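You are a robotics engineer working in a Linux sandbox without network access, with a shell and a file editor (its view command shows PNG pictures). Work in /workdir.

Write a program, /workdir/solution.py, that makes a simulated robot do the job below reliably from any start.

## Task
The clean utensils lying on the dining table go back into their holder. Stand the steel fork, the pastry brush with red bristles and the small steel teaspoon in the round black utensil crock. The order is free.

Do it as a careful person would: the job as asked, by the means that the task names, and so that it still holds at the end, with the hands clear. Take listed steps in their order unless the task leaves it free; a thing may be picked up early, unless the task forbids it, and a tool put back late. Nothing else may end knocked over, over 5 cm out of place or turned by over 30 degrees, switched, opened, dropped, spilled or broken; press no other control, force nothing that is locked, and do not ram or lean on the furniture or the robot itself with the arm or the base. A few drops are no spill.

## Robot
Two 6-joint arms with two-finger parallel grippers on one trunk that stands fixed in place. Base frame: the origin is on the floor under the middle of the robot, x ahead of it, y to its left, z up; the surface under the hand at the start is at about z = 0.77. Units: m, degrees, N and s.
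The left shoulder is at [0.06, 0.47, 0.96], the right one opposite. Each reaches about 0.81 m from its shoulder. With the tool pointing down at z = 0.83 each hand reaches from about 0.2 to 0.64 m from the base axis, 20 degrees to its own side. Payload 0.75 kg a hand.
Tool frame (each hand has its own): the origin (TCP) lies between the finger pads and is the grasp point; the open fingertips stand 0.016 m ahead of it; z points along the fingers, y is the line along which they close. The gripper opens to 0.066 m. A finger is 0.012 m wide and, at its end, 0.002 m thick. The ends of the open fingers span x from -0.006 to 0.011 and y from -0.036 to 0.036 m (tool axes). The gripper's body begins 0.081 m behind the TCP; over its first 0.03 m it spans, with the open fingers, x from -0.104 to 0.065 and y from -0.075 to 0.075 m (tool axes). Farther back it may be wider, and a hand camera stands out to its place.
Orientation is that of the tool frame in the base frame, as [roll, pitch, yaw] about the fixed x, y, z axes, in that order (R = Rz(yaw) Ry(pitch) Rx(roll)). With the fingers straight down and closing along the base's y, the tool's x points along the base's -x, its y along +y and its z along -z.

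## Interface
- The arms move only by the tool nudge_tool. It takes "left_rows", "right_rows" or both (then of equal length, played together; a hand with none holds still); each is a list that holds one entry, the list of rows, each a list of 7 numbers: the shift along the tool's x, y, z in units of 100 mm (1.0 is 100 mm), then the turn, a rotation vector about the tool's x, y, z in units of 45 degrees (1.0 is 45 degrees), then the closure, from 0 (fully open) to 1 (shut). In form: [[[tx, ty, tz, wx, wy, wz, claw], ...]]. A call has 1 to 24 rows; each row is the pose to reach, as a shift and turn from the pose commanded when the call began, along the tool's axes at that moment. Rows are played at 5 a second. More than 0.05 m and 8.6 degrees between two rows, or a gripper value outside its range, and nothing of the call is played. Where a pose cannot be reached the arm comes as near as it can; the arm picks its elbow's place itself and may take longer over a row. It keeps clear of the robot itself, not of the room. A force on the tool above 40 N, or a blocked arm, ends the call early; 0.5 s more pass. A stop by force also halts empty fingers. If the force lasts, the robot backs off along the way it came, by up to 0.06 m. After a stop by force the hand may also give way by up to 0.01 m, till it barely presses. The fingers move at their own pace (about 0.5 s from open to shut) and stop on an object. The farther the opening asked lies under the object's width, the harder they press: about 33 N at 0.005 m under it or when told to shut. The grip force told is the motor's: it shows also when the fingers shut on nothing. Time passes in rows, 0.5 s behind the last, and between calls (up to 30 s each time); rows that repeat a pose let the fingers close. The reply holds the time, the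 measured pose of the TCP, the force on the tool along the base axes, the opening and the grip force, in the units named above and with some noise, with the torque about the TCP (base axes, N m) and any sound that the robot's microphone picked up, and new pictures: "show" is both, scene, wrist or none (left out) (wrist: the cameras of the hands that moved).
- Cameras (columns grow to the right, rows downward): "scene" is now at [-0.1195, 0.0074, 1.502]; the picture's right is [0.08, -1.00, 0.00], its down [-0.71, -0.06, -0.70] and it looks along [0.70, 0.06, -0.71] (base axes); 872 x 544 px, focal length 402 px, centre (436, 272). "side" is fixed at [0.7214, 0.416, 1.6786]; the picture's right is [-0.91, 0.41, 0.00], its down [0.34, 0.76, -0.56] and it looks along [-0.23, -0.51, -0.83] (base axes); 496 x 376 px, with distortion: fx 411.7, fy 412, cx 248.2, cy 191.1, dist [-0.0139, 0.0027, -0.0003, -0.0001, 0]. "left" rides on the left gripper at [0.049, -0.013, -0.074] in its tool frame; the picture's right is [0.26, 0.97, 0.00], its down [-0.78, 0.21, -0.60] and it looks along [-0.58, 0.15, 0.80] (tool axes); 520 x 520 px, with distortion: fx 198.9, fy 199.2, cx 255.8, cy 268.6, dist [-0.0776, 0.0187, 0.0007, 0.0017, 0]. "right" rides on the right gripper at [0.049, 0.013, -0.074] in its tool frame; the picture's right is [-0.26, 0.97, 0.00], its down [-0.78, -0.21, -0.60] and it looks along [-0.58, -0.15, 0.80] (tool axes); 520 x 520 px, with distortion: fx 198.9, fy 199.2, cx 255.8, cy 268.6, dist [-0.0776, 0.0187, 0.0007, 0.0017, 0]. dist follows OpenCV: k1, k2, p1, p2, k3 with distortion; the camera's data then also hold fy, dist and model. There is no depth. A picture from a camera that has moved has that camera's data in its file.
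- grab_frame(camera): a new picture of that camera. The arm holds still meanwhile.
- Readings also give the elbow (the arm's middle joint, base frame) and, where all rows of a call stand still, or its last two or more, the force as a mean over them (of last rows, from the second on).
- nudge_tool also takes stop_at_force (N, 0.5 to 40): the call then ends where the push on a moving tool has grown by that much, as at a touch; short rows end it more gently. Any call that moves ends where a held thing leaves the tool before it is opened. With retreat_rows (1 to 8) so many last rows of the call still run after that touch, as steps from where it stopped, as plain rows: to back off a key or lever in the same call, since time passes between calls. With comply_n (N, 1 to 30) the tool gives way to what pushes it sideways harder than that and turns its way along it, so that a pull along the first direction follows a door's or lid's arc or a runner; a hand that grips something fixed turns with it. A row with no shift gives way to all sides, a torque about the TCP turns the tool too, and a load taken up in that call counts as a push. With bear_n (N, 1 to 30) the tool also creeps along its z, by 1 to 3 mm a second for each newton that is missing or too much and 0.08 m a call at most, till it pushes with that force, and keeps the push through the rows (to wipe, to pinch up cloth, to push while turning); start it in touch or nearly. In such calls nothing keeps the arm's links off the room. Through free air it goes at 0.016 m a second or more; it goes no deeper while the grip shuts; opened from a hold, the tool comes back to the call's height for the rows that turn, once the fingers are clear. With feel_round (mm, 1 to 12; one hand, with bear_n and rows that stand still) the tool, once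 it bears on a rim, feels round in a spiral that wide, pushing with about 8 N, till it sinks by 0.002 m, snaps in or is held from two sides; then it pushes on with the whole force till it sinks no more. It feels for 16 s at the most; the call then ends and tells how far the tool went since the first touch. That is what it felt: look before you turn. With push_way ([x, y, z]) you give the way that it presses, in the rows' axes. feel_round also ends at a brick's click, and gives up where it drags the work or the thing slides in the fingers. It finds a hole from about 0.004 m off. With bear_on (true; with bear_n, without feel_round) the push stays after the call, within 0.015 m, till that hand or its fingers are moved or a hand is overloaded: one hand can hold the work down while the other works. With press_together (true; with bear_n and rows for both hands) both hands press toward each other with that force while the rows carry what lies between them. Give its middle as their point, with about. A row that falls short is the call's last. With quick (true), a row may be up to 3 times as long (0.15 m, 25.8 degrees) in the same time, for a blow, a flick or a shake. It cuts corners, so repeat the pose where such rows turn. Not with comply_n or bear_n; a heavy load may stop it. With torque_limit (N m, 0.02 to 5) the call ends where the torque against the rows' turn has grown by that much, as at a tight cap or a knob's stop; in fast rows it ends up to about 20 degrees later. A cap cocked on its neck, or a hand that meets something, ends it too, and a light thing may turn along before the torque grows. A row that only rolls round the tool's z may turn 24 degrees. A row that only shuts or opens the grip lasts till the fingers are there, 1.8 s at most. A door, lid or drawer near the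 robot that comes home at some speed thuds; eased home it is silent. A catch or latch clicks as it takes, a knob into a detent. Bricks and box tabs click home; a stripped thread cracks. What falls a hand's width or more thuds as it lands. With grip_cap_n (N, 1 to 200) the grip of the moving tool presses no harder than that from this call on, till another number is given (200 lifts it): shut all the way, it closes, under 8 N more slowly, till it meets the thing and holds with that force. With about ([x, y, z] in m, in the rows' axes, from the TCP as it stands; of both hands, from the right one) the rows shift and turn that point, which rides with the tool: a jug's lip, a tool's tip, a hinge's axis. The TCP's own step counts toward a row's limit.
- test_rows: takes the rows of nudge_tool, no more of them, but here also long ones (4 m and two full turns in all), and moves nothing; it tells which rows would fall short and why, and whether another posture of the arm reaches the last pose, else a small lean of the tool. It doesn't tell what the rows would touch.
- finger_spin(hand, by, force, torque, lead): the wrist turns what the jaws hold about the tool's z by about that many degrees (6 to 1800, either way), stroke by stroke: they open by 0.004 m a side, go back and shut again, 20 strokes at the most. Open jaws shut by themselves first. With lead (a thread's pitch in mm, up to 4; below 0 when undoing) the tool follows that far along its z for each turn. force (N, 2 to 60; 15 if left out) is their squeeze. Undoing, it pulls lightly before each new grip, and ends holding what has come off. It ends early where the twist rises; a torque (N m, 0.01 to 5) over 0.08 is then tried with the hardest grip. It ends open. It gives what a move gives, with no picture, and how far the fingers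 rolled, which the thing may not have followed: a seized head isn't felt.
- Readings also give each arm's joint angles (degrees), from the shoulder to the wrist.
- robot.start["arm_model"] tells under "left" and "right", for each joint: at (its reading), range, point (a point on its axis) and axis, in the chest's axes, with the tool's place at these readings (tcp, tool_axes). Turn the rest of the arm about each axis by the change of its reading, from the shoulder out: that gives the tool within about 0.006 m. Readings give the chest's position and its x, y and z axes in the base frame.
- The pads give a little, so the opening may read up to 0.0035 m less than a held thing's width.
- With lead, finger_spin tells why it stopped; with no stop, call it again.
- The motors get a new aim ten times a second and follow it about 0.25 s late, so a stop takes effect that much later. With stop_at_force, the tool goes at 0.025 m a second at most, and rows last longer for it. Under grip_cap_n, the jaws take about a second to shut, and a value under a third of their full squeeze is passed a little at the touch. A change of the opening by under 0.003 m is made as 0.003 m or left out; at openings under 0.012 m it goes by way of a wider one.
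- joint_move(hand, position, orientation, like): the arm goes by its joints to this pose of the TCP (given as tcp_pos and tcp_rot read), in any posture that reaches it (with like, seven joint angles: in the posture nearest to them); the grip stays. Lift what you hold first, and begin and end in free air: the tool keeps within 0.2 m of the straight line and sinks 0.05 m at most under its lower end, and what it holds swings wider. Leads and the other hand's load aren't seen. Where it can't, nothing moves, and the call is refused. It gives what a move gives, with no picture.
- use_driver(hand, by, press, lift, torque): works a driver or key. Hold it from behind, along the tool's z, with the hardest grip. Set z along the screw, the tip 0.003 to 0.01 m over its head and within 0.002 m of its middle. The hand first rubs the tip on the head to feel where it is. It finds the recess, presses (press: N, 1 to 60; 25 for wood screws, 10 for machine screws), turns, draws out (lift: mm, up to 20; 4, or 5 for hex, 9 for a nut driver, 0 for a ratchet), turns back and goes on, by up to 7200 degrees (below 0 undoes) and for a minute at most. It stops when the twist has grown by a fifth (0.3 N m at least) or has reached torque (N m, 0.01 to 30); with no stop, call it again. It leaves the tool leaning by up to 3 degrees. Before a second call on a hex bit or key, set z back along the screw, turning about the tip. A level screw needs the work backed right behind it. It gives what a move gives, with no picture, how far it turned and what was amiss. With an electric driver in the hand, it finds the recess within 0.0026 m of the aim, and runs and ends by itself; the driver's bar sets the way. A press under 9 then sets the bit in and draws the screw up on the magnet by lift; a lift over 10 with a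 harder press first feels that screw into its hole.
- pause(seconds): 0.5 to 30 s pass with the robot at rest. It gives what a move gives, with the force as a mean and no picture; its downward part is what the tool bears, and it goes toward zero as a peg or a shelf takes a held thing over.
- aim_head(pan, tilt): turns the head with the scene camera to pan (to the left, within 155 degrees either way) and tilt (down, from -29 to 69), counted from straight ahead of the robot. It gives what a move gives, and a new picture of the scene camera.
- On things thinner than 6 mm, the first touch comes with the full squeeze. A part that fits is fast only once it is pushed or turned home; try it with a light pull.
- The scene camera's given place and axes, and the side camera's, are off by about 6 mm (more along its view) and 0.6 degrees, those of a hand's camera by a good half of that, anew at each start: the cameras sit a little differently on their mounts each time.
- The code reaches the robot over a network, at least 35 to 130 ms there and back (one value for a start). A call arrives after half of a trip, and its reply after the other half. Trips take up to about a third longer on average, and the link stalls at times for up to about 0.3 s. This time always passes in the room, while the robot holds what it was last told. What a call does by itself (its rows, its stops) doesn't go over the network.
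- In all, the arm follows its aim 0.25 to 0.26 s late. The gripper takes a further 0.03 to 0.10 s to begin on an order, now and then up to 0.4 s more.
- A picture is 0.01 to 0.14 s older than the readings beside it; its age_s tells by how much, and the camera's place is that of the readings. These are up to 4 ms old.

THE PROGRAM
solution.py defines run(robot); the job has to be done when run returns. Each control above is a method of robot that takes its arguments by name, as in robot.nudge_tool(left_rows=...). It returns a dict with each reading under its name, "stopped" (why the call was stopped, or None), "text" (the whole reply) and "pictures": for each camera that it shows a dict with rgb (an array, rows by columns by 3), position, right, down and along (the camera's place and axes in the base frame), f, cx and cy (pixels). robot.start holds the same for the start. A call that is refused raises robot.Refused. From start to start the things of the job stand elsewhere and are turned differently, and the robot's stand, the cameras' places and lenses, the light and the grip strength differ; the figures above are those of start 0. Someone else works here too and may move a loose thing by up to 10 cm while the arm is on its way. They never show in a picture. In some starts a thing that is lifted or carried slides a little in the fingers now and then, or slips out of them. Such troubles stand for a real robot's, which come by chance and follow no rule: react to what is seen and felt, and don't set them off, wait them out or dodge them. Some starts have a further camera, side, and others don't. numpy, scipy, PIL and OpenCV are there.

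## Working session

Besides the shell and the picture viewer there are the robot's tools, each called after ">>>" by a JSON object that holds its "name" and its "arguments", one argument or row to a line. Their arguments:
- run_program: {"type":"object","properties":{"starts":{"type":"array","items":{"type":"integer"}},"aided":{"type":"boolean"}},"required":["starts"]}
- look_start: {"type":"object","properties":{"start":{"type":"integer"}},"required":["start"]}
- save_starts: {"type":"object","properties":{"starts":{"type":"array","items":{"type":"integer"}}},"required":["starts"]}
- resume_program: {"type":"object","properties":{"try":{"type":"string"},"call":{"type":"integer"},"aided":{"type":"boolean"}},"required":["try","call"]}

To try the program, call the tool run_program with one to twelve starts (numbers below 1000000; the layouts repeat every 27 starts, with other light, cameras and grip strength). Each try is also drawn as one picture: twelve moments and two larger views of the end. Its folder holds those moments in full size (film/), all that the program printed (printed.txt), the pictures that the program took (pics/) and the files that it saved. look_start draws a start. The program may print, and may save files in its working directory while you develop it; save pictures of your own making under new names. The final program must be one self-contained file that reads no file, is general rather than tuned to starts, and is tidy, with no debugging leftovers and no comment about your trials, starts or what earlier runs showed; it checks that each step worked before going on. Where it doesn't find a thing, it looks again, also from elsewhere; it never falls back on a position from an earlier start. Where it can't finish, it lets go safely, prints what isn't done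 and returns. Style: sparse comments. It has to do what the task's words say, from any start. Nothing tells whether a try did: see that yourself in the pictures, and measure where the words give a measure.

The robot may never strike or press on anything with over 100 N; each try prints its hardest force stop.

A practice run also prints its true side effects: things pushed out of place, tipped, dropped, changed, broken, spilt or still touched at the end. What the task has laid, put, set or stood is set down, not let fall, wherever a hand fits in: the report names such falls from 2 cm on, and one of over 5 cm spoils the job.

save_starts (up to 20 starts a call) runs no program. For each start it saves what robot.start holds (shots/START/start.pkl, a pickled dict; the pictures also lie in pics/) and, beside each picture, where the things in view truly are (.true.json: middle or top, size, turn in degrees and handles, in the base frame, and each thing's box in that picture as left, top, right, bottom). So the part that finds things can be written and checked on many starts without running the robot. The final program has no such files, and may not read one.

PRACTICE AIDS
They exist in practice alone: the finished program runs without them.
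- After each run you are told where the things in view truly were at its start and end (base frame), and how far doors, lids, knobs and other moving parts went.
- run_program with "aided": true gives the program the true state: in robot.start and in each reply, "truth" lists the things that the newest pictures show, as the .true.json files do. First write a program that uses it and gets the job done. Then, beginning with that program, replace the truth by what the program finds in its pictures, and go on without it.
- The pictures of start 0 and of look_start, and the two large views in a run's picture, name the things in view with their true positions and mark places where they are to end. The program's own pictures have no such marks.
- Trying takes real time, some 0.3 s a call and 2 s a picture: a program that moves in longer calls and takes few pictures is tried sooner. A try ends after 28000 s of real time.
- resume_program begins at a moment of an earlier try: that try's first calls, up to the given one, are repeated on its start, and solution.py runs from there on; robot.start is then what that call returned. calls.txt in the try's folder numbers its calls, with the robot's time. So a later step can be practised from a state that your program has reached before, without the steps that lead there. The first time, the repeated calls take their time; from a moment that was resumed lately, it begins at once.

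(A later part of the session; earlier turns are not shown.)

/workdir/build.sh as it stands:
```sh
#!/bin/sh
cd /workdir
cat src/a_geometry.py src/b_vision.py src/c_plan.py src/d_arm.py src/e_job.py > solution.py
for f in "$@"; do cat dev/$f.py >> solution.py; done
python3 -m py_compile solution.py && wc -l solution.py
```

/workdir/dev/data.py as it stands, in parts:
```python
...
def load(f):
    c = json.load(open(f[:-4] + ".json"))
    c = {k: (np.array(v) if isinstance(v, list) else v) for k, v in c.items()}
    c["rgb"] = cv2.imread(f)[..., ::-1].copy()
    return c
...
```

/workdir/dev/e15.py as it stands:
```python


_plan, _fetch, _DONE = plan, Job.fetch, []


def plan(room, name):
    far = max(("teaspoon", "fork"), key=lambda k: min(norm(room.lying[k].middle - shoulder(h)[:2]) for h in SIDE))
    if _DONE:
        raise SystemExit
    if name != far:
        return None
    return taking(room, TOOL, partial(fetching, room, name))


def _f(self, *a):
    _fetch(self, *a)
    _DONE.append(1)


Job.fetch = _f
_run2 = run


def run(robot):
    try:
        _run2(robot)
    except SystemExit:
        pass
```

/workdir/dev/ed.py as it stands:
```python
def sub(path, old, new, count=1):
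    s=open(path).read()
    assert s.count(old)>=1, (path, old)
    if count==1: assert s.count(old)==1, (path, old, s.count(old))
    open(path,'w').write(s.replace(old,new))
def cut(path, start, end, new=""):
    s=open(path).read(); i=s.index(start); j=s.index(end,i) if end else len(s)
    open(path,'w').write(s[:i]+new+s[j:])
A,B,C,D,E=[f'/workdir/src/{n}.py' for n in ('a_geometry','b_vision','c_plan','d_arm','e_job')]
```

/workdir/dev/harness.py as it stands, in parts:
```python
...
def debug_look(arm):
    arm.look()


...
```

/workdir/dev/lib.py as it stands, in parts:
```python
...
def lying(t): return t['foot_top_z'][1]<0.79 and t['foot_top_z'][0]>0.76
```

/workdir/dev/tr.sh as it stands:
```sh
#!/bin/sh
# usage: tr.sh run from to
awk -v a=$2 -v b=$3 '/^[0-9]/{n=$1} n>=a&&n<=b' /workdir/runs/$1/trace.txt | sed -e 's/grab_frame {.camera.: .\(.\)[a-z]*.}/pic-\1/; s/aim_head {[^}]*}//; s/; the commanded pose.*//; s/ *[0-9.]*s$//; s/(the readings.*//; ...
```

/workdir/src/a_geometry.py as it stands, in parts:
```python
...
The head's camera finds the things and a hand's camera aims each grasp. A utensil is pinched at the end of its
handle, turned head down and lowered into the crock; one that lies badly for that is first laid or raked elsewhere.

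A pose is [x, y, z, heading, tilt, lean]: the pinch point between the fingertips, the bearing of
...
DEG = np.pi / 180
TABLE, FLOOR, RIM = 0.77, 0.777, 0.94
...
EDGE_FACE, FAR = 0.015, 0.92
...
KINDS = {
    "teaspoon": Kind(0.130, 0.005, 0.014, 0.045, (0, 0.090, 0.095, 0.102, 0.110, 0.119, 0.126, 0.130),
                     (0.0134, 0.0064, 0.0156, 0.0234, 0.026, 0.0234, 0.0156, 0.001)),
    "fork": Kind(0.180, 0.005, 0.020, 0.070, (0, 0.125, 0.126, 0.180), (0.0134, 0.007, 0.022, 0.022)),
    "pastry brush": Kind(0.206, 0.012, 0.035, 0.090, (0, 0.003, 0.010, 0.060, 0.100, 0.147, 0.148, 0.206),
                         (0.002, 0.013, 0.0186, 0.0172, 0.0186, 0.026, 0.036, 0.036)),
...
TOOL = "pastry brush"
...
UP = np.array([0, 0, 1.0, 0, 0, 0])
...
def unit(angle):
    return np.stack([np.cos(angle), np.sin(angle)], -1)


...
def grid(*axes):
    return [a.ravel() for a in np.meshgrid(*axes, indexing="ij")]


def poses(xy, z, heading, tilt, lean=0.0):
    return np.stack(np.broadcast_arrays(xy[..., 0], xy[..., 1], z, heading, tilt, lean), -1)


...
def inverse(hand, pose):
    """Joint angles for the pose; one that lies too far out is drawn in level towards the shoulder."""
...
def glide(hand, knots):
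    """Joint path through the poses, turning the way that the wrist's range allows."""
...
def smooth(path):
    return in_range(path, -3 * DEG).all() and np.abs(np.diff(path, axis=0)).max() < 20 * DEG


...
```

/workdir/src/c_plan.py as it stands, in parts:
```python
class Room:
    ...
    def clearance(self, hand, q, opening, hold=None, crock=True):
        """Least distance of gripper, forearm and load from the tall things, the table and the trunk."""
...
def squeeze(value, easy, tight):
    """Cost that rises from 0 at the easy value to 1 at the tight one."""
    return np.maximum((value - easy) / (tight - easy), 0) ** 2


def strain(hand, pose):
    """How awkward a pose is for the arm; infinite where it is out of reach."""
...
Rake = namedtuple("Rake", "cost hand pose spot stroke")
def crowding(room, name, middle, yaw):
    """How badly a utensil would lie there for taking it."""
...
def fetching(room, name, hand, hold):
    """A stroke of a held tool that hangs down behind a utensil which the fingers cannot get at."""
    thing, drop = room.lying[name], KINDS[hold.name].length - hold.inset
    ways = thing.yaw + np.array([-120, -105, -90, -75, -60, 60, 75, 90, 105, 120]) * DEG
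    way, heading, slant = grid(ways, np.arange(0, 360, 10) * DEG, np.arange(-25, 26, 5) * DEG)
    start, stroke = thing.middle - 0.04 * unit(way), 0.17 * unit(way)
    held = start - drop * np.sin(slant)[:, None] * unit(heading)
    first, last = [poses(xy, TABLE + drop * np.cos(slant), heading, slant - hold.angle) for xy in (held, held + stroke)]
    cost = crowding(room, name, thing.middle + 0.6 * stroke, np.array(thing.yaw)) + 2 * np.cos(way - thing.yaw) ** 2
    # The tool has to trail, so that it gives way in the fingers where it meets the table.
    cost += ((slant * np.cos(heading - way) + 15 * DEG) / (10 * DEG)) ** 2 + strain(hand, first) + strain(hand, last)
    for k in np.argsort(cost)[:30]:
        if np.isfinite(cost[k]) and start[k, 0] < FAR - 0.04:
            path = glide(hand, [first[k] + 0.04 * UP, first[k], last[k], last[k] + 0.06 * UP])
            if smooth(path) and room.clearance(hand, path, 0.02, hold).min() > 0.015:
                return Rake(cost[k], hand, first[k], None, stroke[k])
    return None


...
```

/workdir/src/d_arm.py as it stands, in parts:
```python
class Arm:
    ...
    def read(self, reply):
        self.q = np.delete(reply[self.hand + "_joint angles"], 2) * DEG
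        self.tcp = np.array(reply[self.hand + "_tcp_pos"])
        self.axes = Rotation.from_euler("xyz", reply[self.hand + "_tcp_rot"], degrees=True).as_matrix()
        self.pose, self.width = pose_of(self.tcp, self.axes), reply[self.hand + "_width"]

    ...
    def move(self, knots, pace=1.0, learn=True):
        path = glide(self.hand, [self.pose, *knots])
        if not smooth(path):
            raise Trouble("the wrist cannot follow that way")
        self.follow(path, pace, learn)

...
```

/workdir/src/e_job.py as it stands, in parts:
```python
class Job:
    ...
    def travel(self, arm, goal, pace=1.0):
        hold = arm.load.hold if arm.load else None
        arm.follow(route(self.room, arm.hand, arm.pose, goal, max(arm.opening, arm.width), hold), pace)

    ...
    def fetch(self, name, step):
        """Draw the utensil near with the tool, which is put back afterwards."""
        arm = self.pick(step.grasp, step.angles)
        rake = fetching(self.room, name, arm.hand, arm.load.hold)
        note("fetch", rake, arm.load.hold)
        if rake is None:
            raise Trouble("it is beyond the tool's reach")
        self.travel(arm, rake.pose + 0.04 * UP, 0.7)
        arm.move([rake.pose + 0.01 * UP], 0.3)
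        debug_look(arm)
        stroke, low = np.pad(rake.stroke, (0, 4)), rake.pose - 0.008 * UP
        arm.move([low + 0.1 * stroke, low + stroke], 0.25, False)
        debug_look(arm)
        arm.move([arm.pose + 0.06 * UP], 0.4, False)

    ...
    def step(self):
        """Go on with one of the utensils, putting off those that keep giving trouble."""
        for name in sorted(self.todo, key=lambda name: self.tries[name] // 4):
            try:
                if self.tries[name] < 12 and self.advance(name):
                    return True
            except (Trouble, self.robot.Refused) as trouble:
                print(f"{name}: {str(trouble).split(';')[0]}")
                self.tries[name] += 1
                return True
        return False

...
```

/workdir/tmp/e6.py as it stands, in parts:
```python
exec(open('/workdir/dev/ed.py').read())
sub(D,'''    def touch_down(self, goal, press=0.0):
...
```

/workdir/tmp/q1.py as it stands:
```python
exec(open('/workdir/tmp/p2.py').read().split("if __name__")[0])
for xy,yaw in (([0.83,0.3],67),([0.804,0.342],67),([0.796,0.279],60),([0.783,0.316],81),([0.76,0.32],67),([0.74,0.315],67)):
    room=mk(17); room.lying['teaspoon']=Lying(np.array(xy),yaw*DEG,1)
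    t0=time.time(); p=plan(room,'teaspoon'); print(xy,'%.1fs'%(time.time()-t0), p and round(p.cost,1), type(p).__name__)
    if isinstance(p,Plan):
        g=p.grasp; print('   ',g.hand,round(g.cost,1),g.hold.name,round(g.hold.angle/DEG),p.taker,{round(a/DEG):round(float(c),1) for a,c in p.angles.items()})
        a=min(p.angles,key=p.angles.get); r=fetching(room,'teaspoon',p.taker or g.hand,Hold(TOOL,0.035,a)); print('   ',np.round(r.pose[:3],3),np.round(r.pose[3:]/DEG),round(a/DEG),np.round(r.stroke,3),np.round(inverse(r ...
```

```bash
cd /workdir; for r in 626 641 645 633 634 624; do echo == $r; dev/tr.sh 047_start$r 0 200 | grep -E '^# (fetch)|>fetch>(move|debug)' | cut -c1-190; done
```

```text
== 626
# fetch 0.4932 left [0.6587 0.1518 0.9334 h110 t-90] None [-0.1165 0.1238] pa in36.8 b75
18 advance>_f>fetch>move l t38 r5 [0.6584 0.1513 0.9433] h110 t-89.6 l-0.1 F15 w0.0163 g33 miss [-0.3 -0.5 -0.1] 
19 advance>_f>fetch>debug_look>look pic-l te [0.657, 0.367, 0.772] y-102 z[0.77, 0.775]; pa [0.672, 0.159, 0.881] y-35 z[0.777, 0.985]
20 advance>_f>fetch>move l t42 r15 [0.6072 0.2079 0.9266] h110 t-90.4 l-0.3 F20 w0.0163 g33
21 advance>_f>fetch>move l t46 r15 [0.5419 0.2751 0.9243] h110 t-90.0 l-0.1 F18 w0.0163 g33 miss [-0.3 -0.5 -1.1] 
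22 advance>_f>fetch>debug_look>look pic-l te [0.657, 0.367, 0.772] y-102 z[0.77, 0.775]; pa [0.564, 0.262, 0.866] y-56 z[0.77, 0.963]
23 advance>_f>fetch>move l t48 r7 [0.5416 0.2753 0.9797] h110 t-89.6 l0.3 F17 w0.0163 g33 miss [-0.3 0.2 -4.6] 
== 641
# fetch 1.3471 left [0.6282 0.0507 0.9350 h100 t-90] None [-0.0664 0.1565] pa in35.2 b75
85 advance>_f>fetch>move l t171 r5 [0.6249 0.0498 0.9435] h100 t-89.5 l0.1 F8 w0.0165 g33 miss [-3.3 -0.9 -1.5] 
86 advance>_f>fetch>debug_look>look pic-l te [0.486, 0.227, 0.772] y156 z[0.77, 0.775]; pa [0.619, 0.028, 0.872] y-91 z[0.77, 0.974]
87 advance>_f>fetch>move l t174 r15 [0.5993 0.1163 0.9279] h100 t-90.1 l-0.2 F25 w0.0165 g33
88 advance>_f>fetch>move l t178 r15 [0.5619 0.2061 0.9259] h100 t-90.3 l-0.2 F20 w0.0165 g33 miss [ 0.1 -1.1 -1.1] 
89 advance>_f>fetch>debug_look>look pic-l te [0.486, 0.227, 0.772] y156 z[0.77, 0.775]; pa [0.562, 0.167, 0.863] y-83 z[0.77, 0.956]
90 advance>_f>fetch>move l t180 r7 [0.5635 0.2067 0.9815] h100 t-90.1 l0.1 F9 w0.0165 g33 miss [ 1.6 0.6 -4.4] 
== 645
# fetch 3.1857 left [0.6723 0.1037 0.9276 h110 t-90] None [-0.1434 0.0913] pa in38.3 b70
18 advance>_f>fetch>move l t42 r5 [0.6711 0.1023 0.9350] h110 t-89.5 l0.1 F25 w0.0166 g24 miss [-1.2 -1.4 -2.6] 
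19 advance>_f>fetch>debug_look>look pic-l te [0.533, 0.252, 0.772] y-152 z[0.77, 0.775]; pa [0.679, 0.074, 0.874] y-69 z[0.776, 0.973]
20 advance>_f>fetch>move l t46 r17 [0.6128 0.1406 0.9162] h110 t-90.0 l-0.0 F22 w0.0166 g24
21 advance>_f>fetch>move l t50 r17 [0.5287 0.1949 0.9149] h110 t-89.7 l0.4 F18 w0.0166 g24 miss [-0.2 -0.2 -4.6] 
22 advance>_f>fetch>debug_look>look pic-l te [0.533, 0.252, 0.772] y-152 z[0.77, 0.775]; pa [0.546, 0.158, 0.865] y-68 z[0.773, 0.958]
23 advance>_f>fetch>move l t52 r7 [0.5279 0.1957 0.9695] h111 t-89.3 l1.2 F18 w0.0166 g24 miss [-0.8 0.8 -5.4] 
== 633
# fetch 0.4035 left [0.7010 0.2609 0.9352 h120 t-95] None [-0.1335 0.1052] pa in35.0 b80
19 advance>_f>fetch>move l t42 r5 [0.7015 0.2620 0.9446] h120 t-94.4 l0.2 F22 w0.0167 g25 miss [ 0.5 1.2 -0.6] 
20 advance>_f>fetch>debug_look>look pic-l te [0.686, 0.251, 0.772] y55 z[0.77, 0.775]; pa [0.71, 0.251, 0.876] y-64 z[0.775, 0.978]
21 advance>_f>fetch>move l t46 r16 [0.6463 0.3051 0.9274] h120 t-95.2 l-0.2 F22 w0.0167 g25
22 advance>_f>fetch>move l t50 r16 [0.5679 0.3657 0.9266] h120 t-94.7 l-0.0 F18 w0.0167 g25 miss [ 0.4 -0.4 -0.6] 
23 advance>_f>fetch>debug_look>look pic-l te [0.618, 0.318, 0.772] y6 z[0.77, 0.775]; pa [0.586, 0.341, 0.864] y-60 z[0.77, 0.957]
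24 advance>_f>fetch>move l t52 r7 [0.5685 0.3666 0.9826] h120 t-94.4 l0.3 F16 w0.0167 g25 miss [ 0.6 0.8 -4.1] 
== 634
# fetch 3.4964 right [0.5747 -0.0841 0.9290 h-180 t-80] None [-0.1115 0.1283] pa in36.8 b60
70 advance>_f>fetch>move r t141 r5 [0.5737 -0.0830 0.9468] h-180 t-80.8 l-0.3 F9 w0.0166 g32 miss [-1. 1.1 7.8] 
71 advance>_f>fetch>debug_look>look pic-r te [0.545, 0.216, 0.772] y21 z[0.77, 0.775]; pa [0.608, -0.101, 0.87] y15 z[0.77, 0.97]
72 advance>_f>fetch>move r t145 r15 [0.5244 -0.0256 0.9214] h180 t-80.2 l-0.3 F18 w0.0166 g32
73 advance>_f>fetch>move r t148 r15 [0.4652 0.0433 0.9216] h180 t-80.3 l-0.2 F22 w0.0166 g32 miss [ 2. -0.9 0.6] 
74 advance>_f>fetch>debug_look>look pic-r te [0.545, 0.216, 0.772] y21 z[0.77, 0.775]; pa [0.525, 0.021, 0.856] y-1 z[0.77, 0.942]
75 advance>_f>fetch>move r t151 r9 [0.4643 0.0444 0.9781] h180 t-79.9 l-0.1 F9 w0.0166 g32 miss [-0.9 1.1 -3.5] 
== 624
# fetch 3.1975 left [0.6297 -0.0225 0.9358 h-70 t85] None [-0.1115 0.1283] pa in34.4 b-70
38 advance>_f>fetch>move l t79 r6 [0.6286 -0.0220 0.9465] h-70 t85.0 l0.1 F8 w0.0164 g33 miss [-1. 0.5 0.7] 
39 advance>_f>fetch>debug_look>look pic-l te [0.576, 0.291, 0.772] y-2 z[0.77, 0.775]; pa [0.638, -0.036, 0.878] y-73 z[0.778, 0.977]
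40 advance>_f>fetch>move l t84 r17 [0.5874 0.0268 0.9248] h-70 t85.3 l0.4 F24 w0.0164 g32
41 advance>_f>fetch>move l t88 r17 [0.5184 0.1048 0.9229] h-70 t85.1 l-0.1 F19 w0.0164 g33 miss [ 0.2 -1.1 -4.9] 
42 advance>_f>fetch>debug_look>look pic-l te [0.576, 0.291, 0.772] y-2 z[0.77, 0.775]; pa [0.533, 0.075, 0.859] y-70 z[0.77, 0.949]
43 advance>_f>fetch>move l t90 r7 [0.5196 0.1051 0.9726] h-70 t84.3 l-0.7 F10 w0.0164 g33 miss [ 1.3 0.3 -10.3] 
```

```bash
cd /workdir; python3 - <<'E'
exec(open('/workdir/dev/ed.py').read())
cut(C,'    ways = thing.yaw + np.array([-120,','    # The tool has to trail','''    ways = thing.yaw + np.array([-120, -105, -90, -75, -60, 60, 75, 90, 105, 120]) * DEG
    way, gap, heading, slant = grid(ways, (0.04, 0.055, 0.07), np.arange(0, 360, 10) * DEG, np.arange(-25, 26, 5) * DEG)
    start, stroke = thing.middle - gap[:, None] * unit(way), (gap[:, None] + 0.13) * unit(way)
    held = start - drop * np.sin(slant)[:, None] * unit(heading)
    first, last = [poses(xy, TABLE + drop * np.cos(slant), heading, slant - hold.angle) for xy in (held, held + stroke)]
    cost = crowding(room, name, thing.middle + 0.1 * unit(way), np.array(thing.yaw)) + 2 * np.cos(way - thing.yaw) ** 2
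    cost += 2 * squeeze(gap, 0.075, 0.04) + strain(hand, first) + strain(hand, last)
''')
sub(C,"(10 * DEG)) ** 2 + strain(hand, first) + strain(hand, last)\n","(10 * DEG)) ** 2\n")
sub(C,"for k in np.argsort(cost)[:30]:\n        if np.isfinite(cost[k]) and start","for k in np.argsort(cost)[:100]:\n        if np.isfinite(cost[k]) and start")
E
sed -n '/^def fetching/,/^# taker/p' src/c_plan.py; python3 tmp/q1.py; OMP_NUM_THREADS=1 timeout 500 python3 tmp/mc.py
```

```text
def fetching(room, name, hand, hold):
    """A stroke of a held tool that hangs down behind a utensil which the fingers cannot get at."""
    thing, drop = room.lying[name], KINDS[hold.name].length - hold.inset
    ways = thing.yaw + np.array([-120, -105, -90, -75, -60, 60, 75, 90, 105, 120]) * DEG
    way, gap, heading, slant = grid(ways, (0.04, 0.055, 0.07), np.arange(0, 360, 10) * DEG, np.arange(-25, 26, 5) * DEG)
    start, stroke = thing.middle - gap[:, None] * unit(way), (gap[:, None] + 0.13) * unit(way)
    held = start - drop * np.sin(slant)[:, None] * unit(heading)
    first, last = [poses(xy, TABLE + drop * np.cos(slant), heading, slant - hold.angle) for xy in (held, held + stroke)]
    cost = crowding(room, name, thing.middle + 0.1 * unit(way), np.array(thing.yaw)) + 2 * np.cos(way - thing.yaw) ** 2
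    cost += 2 * squeeze(gap, 0.075, 0.04) + strain(hand, first) + strain(hand, last)
    # The tool has to trail, so that it gives way in the fingers where it meets the table.
    cost += ((slant * np.cos(heading - way) + 15 * DEG) / (10 * DEG)) ** 2
    for k in np.argsort(cost)[:100]:
        if np.isfinite(cost[k]) and start[k, 0] < FAR - 0.04:
            path = glide(hand, [first[k] + 0.04 * UP, first[k], last[k], last[k] + 0.06 * UP])
            if smooth(path) and room.clearance(hand, path, 0.02, hold).min() > 0.015:
                return Rake(cost[k], hand, first[k], None, stroke[k])
    return None


# taker is None if the grasping hand goes on with the utensil itself; angles are those of the hand that comes last.
[0.83, 0.3] 2.3s 9.4 Plan
    left 0.0 pastry brush -85 left {85: 11.4, 80: 8.4, 75: 7.7, 70: 7.1, 65: 7.0, 60: 6.9, 55: 6.8, 50: 7.0, -55: 7.1, -60: 7.2, -65: 7.3, -70: 7.5, -75: 8.3, -80: 9.0, -85: 12.5}
    [0.802 0.254 0.925] [190. -80.   0.] 55 [-0.146  0.114] [ 25.  66.  36. -90.  35. -83.] 0.5914722564226434
[0.804, 0.342] 2.2s 6.1 Plan
    left 0.0 pastry brush -85 left {85: 4.9, 80: 4.6, 75: 4.0, 70: 3.9, 65: 3.7, 60: 3.6, 55: 3.6, 50: 3.7, -55: 3.8, -60: 3.9, -65: 4.1, -70: 4.2, -75: 4.6, -80: 5.4, -85: 5.9}
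    [0.823 0.362 0.931] [150. -80.   0.] 60 [-0.198  0.028] [ 0. 61. 45. 98. 30. 75.] 0.5802165148206371
[0.796, 0.279] 2.1s 6.5 Plan
    left 0.0 pastry brush -85 left {85: 5.5, 80: 4.8, 75: 4.5, 70: 4.4, 65: 4.0, 60: 4.0, 55: 4.0, 50: 4.0, -55: 4.2, -60: 4.2, -65: 4.3, -70: 4.6, -75: 4.8, -80: 5.5, -85: 6.6}
    [0.785 0.231 0.925] [190. -80.   0.] 55 [-0.173  0.1  ] [ 28.  64.  40. -92.  37. -79.] 0.586459681829416
[0.783, 0.316] 2.1s 5.0 Plan
    left 0.0 pastry brush -85 left {85: 3.5, 80: 3.1, 75: 2.9, 70: 2.6, 65: 2.6, 60: 2.4, 55: 2.4, 50: 2.5, -55: 2.6, -60: 2.7, -65: 2.8, -70: 3.1, -75: 3.4, -80: 3.9, -85: 4.3}
    [0.795 0.295 0.931] [190. -75.   0.] 55 [-0.198  0.031] [ 22.  57.  50. -89.  30. -82.] 0.5719563634490328
[0.76, 0.32] 2.1s 3.8 Plan
    left 0.0 pastry brush -85 left {85: 2.1, 80: 1.8, 75: 1.6, 70: 1.5, 65: 1.4, 60: 1.4, 55: 1.4, 50: 1.4, -55: 1.6, -60: 1.6, -65: 1.6, -70: 1.8, -75: 2.0, -80: 2.3, -85: 2.7}
    [0.78  0.33  0.931] [140. -75.   0.] 55 [-0.184  0.078] [ 1. 54. 55. 91. 38. 77.] 0.5619328243965096
[0.74, 0.315] 0.1s 1.7 Rake
teaspoon Counter({'near': 281, 'grasp': 27, 'fetch': 6, 'on38': 3, 'rake38': 3, 'blocked': 3, 'none': 1})
fork Counter({'near': 265, 'grasp': 27, 'fetch': 10, 'on38': 9, 'blocked': 7, 'on-35': 4, 'none': 2})
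pastry brush Counter({'near': 236, 'grasp': 61, 'blocked': 12, 'on38': 12, 'on48': 1, 'none': 1, 'rake38': 1})
(0, 'fork', 30, 0.08) 0.685 none 0
(2, 'pastry brush', 0, 0.08) 0.745 on48 4.1
(2, 'pastry brush', 330, 0.08) 0.757 none 0
(5, 'fork', 300, 0.08) 0.749 fetch 4.8
(5, 'fork', 330, 0.08) 0.758 fetch 6.3
(12, 'teaspoon', 0, 0.08) 0.739 none 0
(12, 'teaspoon', 30, 0.08) 0.718 fetch 2.4
(12, 'teaspoon', 300, 0.08) 0.726 fetch 4.1
(13, 'fork', 300, 0.08) 0.678 fetch 9.3
(13, 'fork', 330, 0.08) 0.718 fetch 12.4
(14, 'fork', 330, 0.08) 0.664 fetch 3.7
(17, 'teaspoon', 0, 0.08) 0.746 fetch 5.9
(17, 'teaspoon', 30, 0.08) 0.728 fetch 5.0
(17, 'teaspoon', 300, 0.08) 0.726 fetch 4.7
(17, 'teaspoon', 330, 0.08) 0.745 fetch 5.8
(18, 'teaspoon', 0, 0.08) 0.718 grasp 10.1
(20, 'fork', 270, 0.08) 0.701 fetch 7.9
(20, 'fork', 300, 0.08) 0.739 fetch 9.3
(20, 'fork', 330, 0.08) 0.776 fetch 11.0
(24, 'fork', 30, 0.08) 0.744 none 0
(24, 'fork', 270, 0.08) 0.751 fetch 4.3
(24, 'fork', 300, 0.08) 0.776 fetch 6.7
```

```bash
cd /workdir; python3 - <<'E'
exec(open('/workdir/dev/ed.py').read())
cut(C,'def fetching(','# taker is None','''def fetching(room, name, hand, hold):
    """A stroke of a held tool that hangs down behind a utensil which the fingers cannot get at."""
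    thing, drop = room.lying[name], KINDS[hold.name].length - hold.inset
    way, behind, heading, slant = grid(thing.yaw + np.r_[-120:-59:15, 60:121:15] * DEG, (0.04, 0.055, 0.07),
                                       np.arange(0, 360, 10) * DEG, np.arange(-25, 26, 5) * DEG)
    start, stroke = thing.middle - behind[:, None] * unit(way), (behind[:, None] + 0.13) * unit(way)
    held = start - drop * np.sin(slant)[:, None] * unit(heading)
    first, last = [poses(xy, TABLE + drop * np.cos(slant), heading, slant - hold.angle) for xy in (held, held + stroke)]
    cost = crowding(room, name, thing.middle + 0.1 * unit(way), np.array(thing.yaw)) + 2 * np.cos(way - thing.yaw) ** 2
    cost += 2 * squeeze(behind, 0.075, 0.04) + strain(hand, first) + strain(hand, last)
    # The tool has to trail, so that it gives way in the fingers where it meets the table.
    cost += ((slant * np.cos(heading - way) + 15 * DEG) / (10 * DEG)) ** 2
    keep = np.flatnonzero(np.isfinite(cost) & (start[:, 0] < FAR - 0.04))
    keep = keep[np.argsort(cost[keep])[:300]]
    gap = room.clearance(hand, inverse(hand, np.linspace(first[keep], last[keep], 5)), 0.02, hold).min(0)
    cost[keep] += 2 * squeeze(gap, 0.05, 0.025)
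    for k in sorted(keep[gap > 0.015], key=lambda k: cost[k]):
        if smooth(glide(hand, [first[k] + 0.04 * UP, first[k], last[k], last[k] + 0.06 * UP])):
            return Rake(cost[k], hand, first[k], None, stroke[k])
    return None


''')
sub(E,'''putting off those that keep giving trouble."""
        for name in sorted(self.todo, key=lambda name: self.tries[name] // 4):''','''putting off the tool and those that keep giving trouble."""
        for name in sorted(self.todo, key=lambda name: self.tries[name] // 4 + (name == TOOL)):''')
E
python3 tmp/q1.py; OMP_NUM_THREADS=1 timeout 500 python3 tmp/mc.py
```

```text
[0.83, 0.3] 2.3s 9.4 Plan
    left 0.0 pastry brush -85 left {85: 11.5, 80: 8.6, 75: 7.7, 70: 7.1, 65: 7.0, 60: 6.9, 55: 6.8, 50: 7.0, -55: 7.1, -60: 7.2, -65: 7.3, -70: 7.5, -75: 8.3, -80: 9.0, -85: 12.5}
    [0.802 0.254 0.925] [190. -80.   0.] 55 [-0.146  0.114] [ 25.  66.  36. -90.  35. -83.] 0.5914722564226434
[0.804, 0.342] 2.5s 6.1 Plan
    left 0.0 pastry brush -85 left {85: 5.6, 80: 4.8, 75: 4.0, 70: 3.9, 65: 3.7, 60: 3.6, 55: 3.6, 50: 3.7, -55: 3.8, -60: 3.9, -65: 4.1, -70: 4.2, -75: 4.6, -80: 5.4, -85: 5.9}
    [0.823 0.362 0.931] [150. -80.   0.] 60 [-0.198  0.028] [ 0. 61. 45. 98. 30. 75.] 0.5802165148206371
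[0.796, 0.279] 2.5s 6.5 Plan
    left 0.0 pastry brush -85 left {85: 5.7, 80: 5.0, 75: 4.5, 70: 4.4, 65: 4.0, 60: 4.0, 55: 4.0, 50: 4.0, -55: 4.2, -60: 4.2, -65: 4.3, -70: 4.6, -75: 4.8, -80: 5.5, -85: 6.6}
    [0.785 0.231 0.925] [190. -80.   0.] 55 [-0.173  0.1  ] [ 28.  64.  40. -92.  37. -79.] 0.586459681829416
[0.783, 0.316] 2.7s 5.0 Plan
    left 0.0 pastry brush -85 left {85: 4.0, 80: 3.3, 75: 2.9, 70: 2.6, 65: 2.6, 60: 2.4, 55: 2.4, 50: 2.5, -55: 2.6, -60: 2.7, -65: 2.8, -70: 3.1, -75: 3.4, -80: 3.9, -85: 4.3}
    [0.795 0.295 0.931] [190. -75.   0.] 55 [-0.198  0.031] [ 22.  57.  50. -89.  30. -82.] 0.5719563634490328
[0.76, 0.32] 2.8s 3.8 Plan
    left 0.0 pastry brush -85 left {85: 2.4, 80: 2.0, 75: 1.6, 70: 1.5, 65: 1.4, 60: 1.4, 55: 1.4, 50: 1.4, -55: 1.6, -60: 1.6, -65: 1.6, -70: 1.8, -75: 2.0, -80: 2.3, -85: 2.7}
    [0.78  0.33  0.931] [140. -75.   0.] 55 [-0.184  0.078] [ 1. 54. 55. 91. 38. 77.] 0.5619328243965096
[0.74, 0.315] 0.1s 1.7 Rake
teaspoon Counter({'near': 281, 'grasp': 27, 'fetch': 6, 'on38': 3, 'rake38': 3, 'blocked': 3, 'none': 1})
fork Counter({'near': 265, 'grasp': 27, 'fetch': 10, 'on38': 9, 'blocked': 7, 'on-35': 4, 'none': 2})
pastry brush Counter({'near': 236, 'grasp': 61, 'blocked': 12, 'on38': 12, 'on48': 1, 'none': 1, 'rake38': 1})
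(0, 'fork', 30, 0.08) 0.685 none 0
(2, 'pastry brush', 0, 0.08) 0.745 on48 4.1
(2, 'pastry brush', 330, 0.08) 0.757 none 0
(5, 'fork', 300, 0.08) 0.749 fetch 4.8
(5, 'fork', 330, 0.08) 0.758 fetch 6.3
(12, 'teaspoon', 0, 0.08) 0.739 none 0
(12, 'teaspoon', 30, 0.08) 0.718 fetch 2.8
(12, 'teaspoon', 300, 0.08) 0.726 fetch 7.6
(13, 'fork', 300, 0.08) 0.678 fetch 11.1
(13, 'fork', 330, 0.08) 0.718 fetch 14.7
(14, 'fork', 330, 0.08) 0.664 fetch 4.9
(17, 'teaspoon', 0, 0.08) 0.746 fetch 5.9
(17, 'teaspoon', 30, 0.08) 0.728 fetch 5.0
(17, 'teaspoon', 300, 0.08) 0.726 fetch 4.9
(17, 'teaspoon', 330, 0.08) 0.745 fetch 5.8
(18, 'teaspoon', 0, 0.08) 0.718 grasp 10.1
(20, 'fork', 270, 0.08) 0.701 fetch 11.6
(20, 'fork', 300, 0.08) 0.739 fetch 9.5
(20, 'fork', 330, 0.08) 0.776 fetch 11.1
(24, 'fork', 30, 0.08) 0.744 none 0
(24, 'fork', 270, 0.08) 0.751 fetch 4.3
(24, 'fork', 300, 0.08) 0.776 fetch 6.7
```

```bash
cd /workdir; sed -i 's/    if _DONE:\n        raise SystemExit//' dev/e15.py; python3 - <<'E'
s=open('/workdir/dev/e15.py').read()
s=s.replace('''    if _DONE:
        raise SystemExit
''','').replace('def plan(room, name):\n','def plan(room, name):\n    if _DONE:\n        raise SystemExit\n')
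open('/workdir/dev/e15.py','w').write(s)
E
./build.sh harness e15
```

```text
1446 solution.py
```

>>> {"name": "run_program", "arguments": {
  "starts": [626,633,645,665],
  "aided": true
}}

```text
start 626: the program ran to its end; ended at 110 s after 52 calls; force stops 0; side effects: none; picture: runs/048_start626/film.png
truly, at the start (base frame, m): teaspoon middle [0.657, 0.367, 0.772], turned -102.0 degrees; utensil crock middle [0.595, -0.196, 0.855], turned 104.0 degrees; pastry brush middle [0.434, 0.228, 0.776], turned 75.0 degrees; fork middle [0.639, 0.117, 0.772], turned -152.0 degrees
truly, at the end (base frame, m): teaspoon middle [0.657, 0.367, 0.772], turned -102.0 degrees; utensil crock middle [0.595, -0.196, 0.855], turned 104.0 degrees; pastry brush middle [0.42, 0.17, 0.776], turned 71.0 degrees; fork middle [0.572, 0.163, 0.772], turned -87.0 degrees
fork: stopped in row 7 (left hand): the held thing left the tool

start 633: the program ran to its end; ended at 84 s after 37 calls; force stops 0; side effects: none; picture: runs/048_start633/film.png
truly, at the start (base frame, m): teaspoon middle [0.686, 0.251, 0.772], turned 55.0 degrees; utensil crock middle [0.613, -0.056, 0.855], turned 168.0 degrees; pastry brush middle [0.49, 0.214, 0.776], turned -27.0 degrees; fork middle [0.41, 0.118, 0.772], turned -176.0 degrees
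truly, at the end (base frame, m): teaspoon middle [0.598, 0.263, 0.772], turned 114.0 degrees; utensil crock middle [0.613, -0.056, 0.855], turned 168.0 degrees; pastry brush middle [0.493, 0.214, 0.776], turned -24.0 degrees; fork middle [0.412, 0.113, 0.772], turned 180.0 degrees

start 645: the program ran to its end; ended at 111 s after 50 calls; force stops 0; side effects: none; picture: runs/048_start645/film.png
truly, at the start (base frame, m): teaspoon middle [0.533, 0.252, 0.772], turned -152.0 degrees; utensil crock middle [0.712, -0.169, 0.855], turned -20.0 degrees; pastry brush middle [0.488, 0.123, 0.776], turned -4.0 degrees; fork middle [0.649, 0.084, 0.772], turned 73.0 degrees
truly, at the end (base frame, m): teaspoon middle [0.574, 0.278, 0.772], turned -179.0 degrees; utensil crock middle [0.712, -0.169, 0.855], turned -20.0 degrees; pastry brush middle [0.478, 0.147, 0.776], turned 19.0 degrees; fork middle [0.606, 0.132, 0.772], turned 23.0 degrees
fork: stopped in row 13 (left hand): the held thing left the tool

start 665: the program ran to its end; ended at 148 s after 64 calls; force stops 0; side effects: none; picture: runs/048_start665/film.png
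truly, at the start (base frame, m): teaspoon middle [0.708, 0.308, 0.772], turned 71.0 degrees; utensil crock middle [0.657, -0.135, 0.855], turned 13.0 degrees; pastry brush middle [0.476, 0.15, 0.776], turned 172.0 degrees; fork middle [0.473, 0.013, 0.772], turned 67.0 degrees
truly, at the end (base frame, m): teaspoon middle [0.611, 0.342, 0.772], turned 62.0 degrees; utensil crock middle [0.657, -0.135, 0.855], turned 13.0 degrees; pastry brush middle [0.556, 0.169, 0.776], turned -2.0 degrees; fork middle [0.473, 0.013, 0.772], turned 67.0 degrees
```

```bash
cd /workdir; for r in 626 633 645 665; do echo == $r; dev/tr.sh 048_start$r 0 200 | grep -E '^# (fetch)|>fetch>(move|debug)' | cut -c1-190; done; ./build.sh harness
```

```text
== 626
# fetch 0.6248 left [0.6811 0.1301 0.9319 h110 t-90] None [-0.137 0.1457] pa in38.4 b75
35 advance>_f>fetch>move l t71 r6 [0.6785 0.1282 0.9383] h109 t-88.9 l0.2 F5 w0.0163 g33 miss [-2.5 -1.9 -3.5] 
36 advance>_f>fetch>debug_look>look pic-l te [0.657, 0.367, 0.772] y-102 z[0.77, 0.775]; pa [0.694, 0.126, 0.875] y-56 z[0.773, 0.977]
37 advance>_f>fetch>move l t75 r18 [0.6204 0.1902 0.9181] h110 t-89.7 l0.3 F22 w0.0163 g33
38 advance>_f>fetch>move l t80 r18 [0.5435 0.2728 0.9194] h110 t-89.6 l0.6 F19 w0.0163 g33 miss [-0.6 -2.9 -4.5] 
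39 advance>_f>fetch>debug_look>look pic-l te [0.657, 0.367, 0.772] y-102 z[0.77, 0.775]; pa [0.569, 0.251, 0.861] y-59 z[0.77, 0.953]
40 advance>_f>fetch>move l t82 r7 [0.5425 0.2724 0.9720] h110 t-89.3 l1.4 F14 w0.0163 g33 miss [-1. -0.4 -7.4] 
== 633
# fetch 3.4014 left [0.7050 0.2263 0.9377 h-160 t-96] None [-0.1827 0.0289] pa in32.4 b80
19 advance>_f>fetch>move l t42 r5 [0.7046 0.2259 0.9471] h-160 t-94.9 l0.0 F23 w0.0167 g25 miss [-0.4 -0.4 -0.6] 
20 advance>_f>fetch>debug_look>look pic-l te [0.686, 0.251, 0.772] y55 z[0.77, 0.775]; pa [0.718, 0.232, 0.872] y15 z[0.77, 0.974]
21 advance>_f>fetch>move l t46 r16 [0.6246 0.2375 0.9288] h-160 t-95.7 l-0.2 F21 w0.0167 g25
22 advance>_f>fetch>move l t50 r16 [0.5220 0.2550 0.9279] h-160 t-95.4 l-0.0 F17 w0.0167 g25 miss [-0.3 -0.3 -1.8] 
23 advance>_f>fetch>debug_look>look pic-l te [0.598, 0.263, 0.772] y114 z[0.77, 0.775]; pa [0.556, 0.267, 0.862] y15 z[0.77, 0.953]
24 advance>_f>fetch>move l t52 r7 [0.5214 0.2537 0.9850] h-160 t-94.9 l-0.1 F18 w0.0167 g25 miss [-0.6 -1.3 -2.9] 
== 645
# fetch 3.4884 left [0.6950 0.0700 0.9316 h120 t-85] None [-0.1677 0.1089] pa in38.7 b70
# fetch 2.0540 left [0.6800 0.0572 0.9315 h120 t-85] None [-0.1351 0.1475] pa in38.8 b70
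33 advance>_f>fetch>move l t71 r6 [0.6782 0.0565 0.9391] h120 t-84.2 l0.4 F5 w0.0164 g24 miss [-1.8 -0.7 -2.4] 
34 advance>_f>fetch>debug_look>look pic-l te [0.533, 0.252, 0.772] y-152 z[0.77, 0.775]; pa [0.689, 0.033, 0.878] y-56 z[0.776, 0.979]
35 advance>_f>fetch>move l t76 r18 [0.6206 0.1142 0.9154] h119 t-84.4 l0.9 F22 w0.0166 g24
36 advance>_f>fetch>move l t80 r18 [0.5404 0.2011 0.9164] h120 t-84.2 l0.9 F19 w0.0166 g23 miss [-4.4 -3.6 -7.1] 
37 advance>_f>fetch>debug_look>look pic-l te [0.533, 0.252, 0.772] y-152 z[0.77, 0.775]; pa [0.563, 0.166, 0.867] y-59 z[0.773, 0.961]
38 advance>_f>fetch>move l t82 r8 [0.5401 0.2003 0.9695] h119 t-83.7 l1.5 F11 w0.0166 g24 miss [-0.3 -0.8 -6.9] 
== 665
# fetch 0.5666 left [0.7622 0.3215 0.9362 h130 t-85] None [-0.1844 0.0773] pa in34.0 b70
46 advance>_f>fetch>move l t105 r6 [0.7610 0.3219 0.9438] h130 t-84.4 l0.3 F7 w0.0162 g32 miss [-1.2 0.4 -2.3] 
47 advance>_f>fetch>debug_look>look pic-l te [0.708, 0.308, 0.772] y71 z[0.77, 0.775]; pa [0.77, 0.333, 0.877] y-36 z[0.774, 0.98]
48 advance>_f>fetch>move l t109 r19 [0.6872 0.3538 0.9292] h130 t-85.2 l-0.3 F22 w0.0165 g34
49 advance>_f>fetch>move l t114 r19 [0.5770 0.3985 0.9268] h130 t-85.0 l-0.4 F18 w0.0165 g33 miss [-0.8 -0.3 -1.4] 
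50 advance>_f>fetch>debug_look>look pic-l te [0.612, 0.342, 0.772] y63 z[0.77, 0.775]; pa [0.601, 0.391, 0.863] y-40 z[0.77, 0.955]
51 advance>_f>fetch>move l t116 r7 [0.5767 0.3990 0.9812] h130 t-84.4 l-0.2 F11 w0.0165 g33 miss [-0.3 0.4 -5.5] 
1418 solution.py
```

>>> {"name": "run_program", "arguments": {
  "starts": [611,557],
  "aided": true
}}

```text
start 611: the program ran to its end; ended at 343 s after 165 calls; force stops 0; side effects: none; picture: runs/049_start611/film.png
truly, at the start (base frame, m): teaspoon middle [0.708, 0.308, 0.772], turned 71.0 degrees; utensil crock middle [0.657, -0.135, 0.855], turned 13.0 degrees; pastry brush middle [0.476, 0.15, 0.776], turned 172.0 degrees; fork middle [0.473, 0.013, 0.772], turned 67.0 degrees
truly, at the end (base frame, m): teaspoon middle [0.692, -0.109, 0.837], turned -143.0 degrees; utensil crock middle [0.657, -0.135, 0.855], turned 13.0 degrees; pastry brush middle [0.616, -0.112, 0.875], turned -12.0 degrees; fork middle [0.694, -0.135, 0.86], turned -177.0 degrees
pastry brush: it is no longer there
The teaspoon, the fork and the pastry brush are in the crock.

start 557: the program ran to its end; ended at 314 s after 150 calls; force stops 0; side effects: none; picture: runs/049_start557/film.png
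truly, at the start (base frame, m): teaspoon middle [0.708, 0.308, 0.772], turned 71.0 degrees; utensil crock middle [0.657, -0.135, 0.855], turned 13.0 degrees; pastry brush middle [0.476, 0.15, 0.776], turned 172.0 degrees; fork middle [0.473, 0.013, 0.772], turned 67.0 degrees
truly, at the end (base frame, m): teaspoon middle [0.697, -0.118, 0.837], turned -170.0 degrees; utensil crock middle [0.657, -0.135, 0.855], turned 13.0 degrees; pastry brush middle [0.635, -0.176, 0.875], turned 75.0 degrees; fork middle [0.658, -0.098, 0.86], turned -129.0 degrees
The teaspoon, the fork and the pastry brush are in the crock.
```

```bash
cd /workdir; dev/tr.sh 048_start645 10 24 | cut -c1-220; dev/tr.sh 048_start626 10 20 | cut -c1-220;  dev/tr.sh 047_start624 10 20 | cut -c1-220; dev/tr.sh 047_start634 42 50 | cut -c1-220
```

```text
10 advance>_f>fetch>pick>touch_down l t22 r3 [0.4120 0.1130 0.7784] h-3 t20.3 l-0.3 F15 w0.0403 g0
11 advance>_f>fetch>pick>touch_down l t23 r2 [0.4119 0.1129 0.7785] h-3 t20.3 l-0.3 F8 w0.0406 g0
12 advance>_f>fetch>pick>look_closely>look pic-l te [0.533, 0.252, 0.772] y-152 z[0.77, 0.775]
# closely (0.473 0.112 y-3 s0.42)
# touch 0.0037 -0.0019 0.0045
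13 advance>_f>fetch>pick>grip l t24 r3 [0.4115 0.1130 0.7782] h-3 t20.2 l-0.2 F5 w0.0164 g24
14 advance>_f>fetch>pick>move l t26 r7 [0.4110 0.1142 0.8160] h-3 t20.0 l0.0 F10 w0.0164 g25 miss [-0.5 1.2 -2.1] 
# fetch 3.4884 left [0.6950 0.0700 0.9316 h120 t-85] None [-0.1677 0.1089] pa in38.7 b70
15 advance>_f>fetch>travel l t30 r21 [0.4512 0.1227 0.8872] h30 t-7.6 l-0.3 F1 w0.0000 g17 stopped in row 13 (left hand): the held thing left the tool
16 clear_hands>travel l t35 r18 [0.2650 0.4534 1.1229] h0 t1.4 l-0.7 F8 w0.0000 g16 miss [-5. 3.4 2.9] 
17 clear_hands>rest_at>hop l t36 r0 [0.2683 0.4508 1.1171] h-0 t-0.3 l-0.2 F14 w0.0000 g16
18 survey te [0.533, 0.252, 0.772] y-152 z[0.77, 0.775]
# survey [ 0.713 -0.163] {te(0.539 0.263 y-152 s0.53) fo(0.651 0.091 y73 s0.52) pa(0.475 0.155 y19 s0.60)} 0.6583
# plan None
# plan 2.5596 l c2.6 [0.4138 0.1338 0.7739 h19 t20] pa in35.0 b70 op41 sl12 None None
19 advance>_f>fetch>pick>sight>travel l t45 r17 [0.4139 0.1322 0.8649] h19 t20.1 l-0.3 F17 w0.0658 g0 miss [ 0.1 -1.6 0.9] 
20 advance>_f>fetch>pick>sight>look pic-l te [0.533, 0.252, 0.772] y-152 z[0.77, 0.775]
# sight (0.479 0.133 y20 s0.55)
# refit l c2.6 [0.4177 0.1107 0.7739 h20 t20] pa in35.0 b70 op41 sl12
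21 advance>_f>fetch>pick>close_in>move l t48 r8 [0.4171 0.1108 0.8035] h20 t19.9 l-0.1 F8 w0.0408 g0 miss [-0.6 0. -0.4] 
22 advance>_f>fetch>pick>close_in>look_closely>look pic-l te [0.533, 0.252, 0.772] y-152 z[0.77, 0.775]
# closely (0.466 0.134 y20 s0.45)
# refit l c2.6 [0.4050 0.1114 0.7739 h20 t20] pa in35.0 b70 op41 sl12
23 advance>_f>fetch>pick>settle>move l t50 r4 [0.4053 0.1136 0.7910] h20 t20.1 l0.4 F6 w0.0408 g0 miss [ 0.3 2.3 -1. ] 
24 advance>_f>fetch>pick>touch_down>move l t51 r4 [0.4052 0.1123 0.7768] h20 t20.2 l0.2 F7 w0.0406 g0 miss [ 0.2 0.9 -0.2] 

10 advance>_f>fetch>pick>touch_down l t21 r3 [0.4232 0.1806 0.7755] h77 t14.9 l-0.3 F12 w0.0414 g0
11 advance>_f>fetch>pick>touch_down l t22 r3 [0.4235 0.1805 0.7754] h77 t14.9 l-0.4 F21 w0.0410 g0
12 advance>_f>fetch>pick>touch_down l t23 r2 [0.4230 0.1806 0.7755] h77 t15.1 l-0.3 F12 w0.0418 g0
13 advance>_f>fetch>pick>look_closely>look pic-l te [0.657, 0.367, 0.772] y-102 z[0.77, 0.775]
# closely (0.455 0.229 y67 s0.16)
# touch -0.0002 0.0007 0.0020
14 advance>_f>fetch>pick>grip l t25 r3 [0.4234 0.1808 0.7755] h76 t15.2 l-0.3 F13 w0.0177 g33
15 advance>_f>fetch>pick>move l t27 r7 [0.4237 0.1796 0.8158] h77 t15.1 l-0.5 F2 w0.0000 g26 stopped in row 7 (left hand): the held thing left the tool
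16 clear_hands>grip l t29 r3 [0.4237 0.1796 0.8158] h77 t15.1 l-0.5 F2 w0.0300 g0
17 clear_hands>move l t31 r7 [0.4252 0.1771 0.8752] h77 t14.4 l-1.5 F10 w0.0300 g0 miss [ 1.6 -2.5 9.5] 
18 clear_hands>travel l t35 r19 [0.2673 0.4515 1.1196] h0 t0.1 l-0.9 F10 w0.0300 g0 miss [-2.7 1.5 -0.4] 
19 clear_hands>rest_at>hop l t36 r0 [0.2683 0.4503 1.1187] h-0 t-0.2 l0.1 F6 w0.0300 g0
20 survey te [0.657, 0.367, 0.772] y-102 z[0.77, 0.775]
# survey [ 0.6025 -0.196 ] {te(0.670 0.377 y-100 s0.53) fo(0.650 0.123 y-152 s0.55) pa(0.423 0.175 y74 s0.56)} 0.6665
# plan None
# plan 1.0245 l c1.0 [0.4042 0.1115 0.7735 h74 t15] pa in35.0 b75 op41 sl12 None None

10 advance>_f>fetch>pick>touch_down l t21 r3 [0.4285 0.1908 0.7734] h-37 t15.2 l0.1 F7 w0.0420 g0
11 advance>_f>fetch>pick>touch_down l t22 r3 [0.4286 0.1909 0.7731] h-37 t15.3 l0.2 F13 w0.0420 g1
12 advance>_f>fetch>pick>touch_down l t23 r2 [0.4286 0.1909 0.7730] h-37 t15.3 l0.2 F7 w0.0420 g0
13 advance>_f>fetch>pick>look_closely>look pic-l te [0.576, 0.291, 0.772] y-2 z[0.77, 0.775]
# closely (0.478 0.146 y-40 s0.52)
# touch -0.0006 0.0018 -0.0005
14 advance>_f>fetch>pick>grip l t25 r3 [0.4288 0.1921 0.7730] h-37 t15.2 l0.3 F5 w0.0166 g33
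15 advance>_f>fetch>pick>move l t27 r7 [0.4266 0.1925 0.8103] h-38 t14.8 l0.2 F1 w0.0000 g21 stopped in row 7 (left hand): the held thing left the tool
16 clear_hands>grip l t29 r3 [0.4270 0.1928 0.8104] h-38 t14.7 l0.4 F3 w0.0300 g0
17 clear_hands>move l t31 r7 [0.4272 0.1921 0.8666] h-38 t15.8 l0.6 F11 w0.0300 g0 miss [ 0.2 -0.8 6.3] 
18 clear_hands>travel l t35 r16 [0.2677 0.4513 1.1204] h-0 t0.6 l-0.6 F9 w0.0300 g0 miss [-2.3 1.3 0.4] 
19 clear_hands>rest_at>hop l t36 r0 [0.2686 0.4505 1.1189] h-0 t0.0 l-0.2 F7 w0.0300 g0
20 survey te [0.576, 0.291, 0.772] y-2 z[0.77, 0.775]
# survey [ 0.651 -0.266] {te(0.573 0.288 y0 s0.55) fo(0.615 -0.043 y-154 s0.53) pa(0.479 0.147 y-34 s0.50)} 0.6719
# plan None
# plan 4.6720 l c4.7 [0.4249 0.1829 0.7739 h152 t-20] pa in35.0 b-70 op44 sl11 None None

42 advance>_f>fetch>pick>touch_down r t86 r3 [0.5001 0.0137 0.7728] h82 t24.7 l0.4 F23 w0.0419 g0
43 advance>_f>fetch>pick>touch_down r t87 r3 [0.5010 0.0141 0.7724] h82 t24.9 l0.2 F19 w0.0419 g0
44 advance>_f>fetch>pick>touch_down r t88 r2 [0.5016 0.0145 0.7723] h82 t25.1 l0.1 F7 w0.0419 g0
45 advance>_f>fetch>pick>look_closely>look pic-r te [0.545, 0.216, 0.772] y21 z[0.77, 0.775]
# closely (0.510 0.081 y85 s0.45)
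# touch -0.0025 0.0031 -0.0020
46 advance>_f>fetch>pick>grip r t90 r3 [0.5017 0.0140 0.7713] h82 t25.0 l0.1 F18 w0.0166 g32
47 advance>_f>fetch>pick>move r t92 r8 [0.5010 0.0146 0.8086] h82 t24.9 l0.5 F21 w0.0000 g25 stopped in row 8 (right hand): the held thing left the tool
48 clear_hands>grip r t94 r3 [0.5017 0.0137 0.8083] h82 t24.7 l0.3 F8 w0.0301 g0
49 clear_hands>move r t96 r8 [0.5027 0.0161 0.8751] h82 t26.0 l-0.7 F10 w0.0301 g0 miss [ 1. 2.4 16.8] 
50 clear_hands>travel r t99 r13 [0.3866 -0.1877 0.9855] h53 t18.1 l-0.6 F13 w0.0301 g0
```

```bash
cd /workdir; python3 - <<'E'
exec(open('/workdir/dev/ed.py').read())
sub(E,'''        debug_look(arm)
        arm.move([arm.pose + 0.06 * UP], 0.4, False)
''','''        debug_look(arm)
        arm.move([arm.pose + 0.08 * UP], 0.4, False)
        self.travel(arm, arm.load.pose + 0.12 * UP, 0.7)
''')
sub(E,'''"""Draw the utensil near with the tool, which is put back afterwards."""''','''"""Draw the utensil near with the tool, then bring the drooping tool back high above its own place."""''')
sub(C,"last[k], last[k] + 0.06 * UP]","last[k], last[k] + 0.08 * UP]")
sub(A,'''one that lies badly for that is first laid or raked elsewhere.
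''','''one that lies badly for that is first laid or raked elsewhere,
and one that is beyond the fingers' reach is drawn near with the brush.
''')
E
./build.sh harness e15
```

```text
1448 solution.py
```

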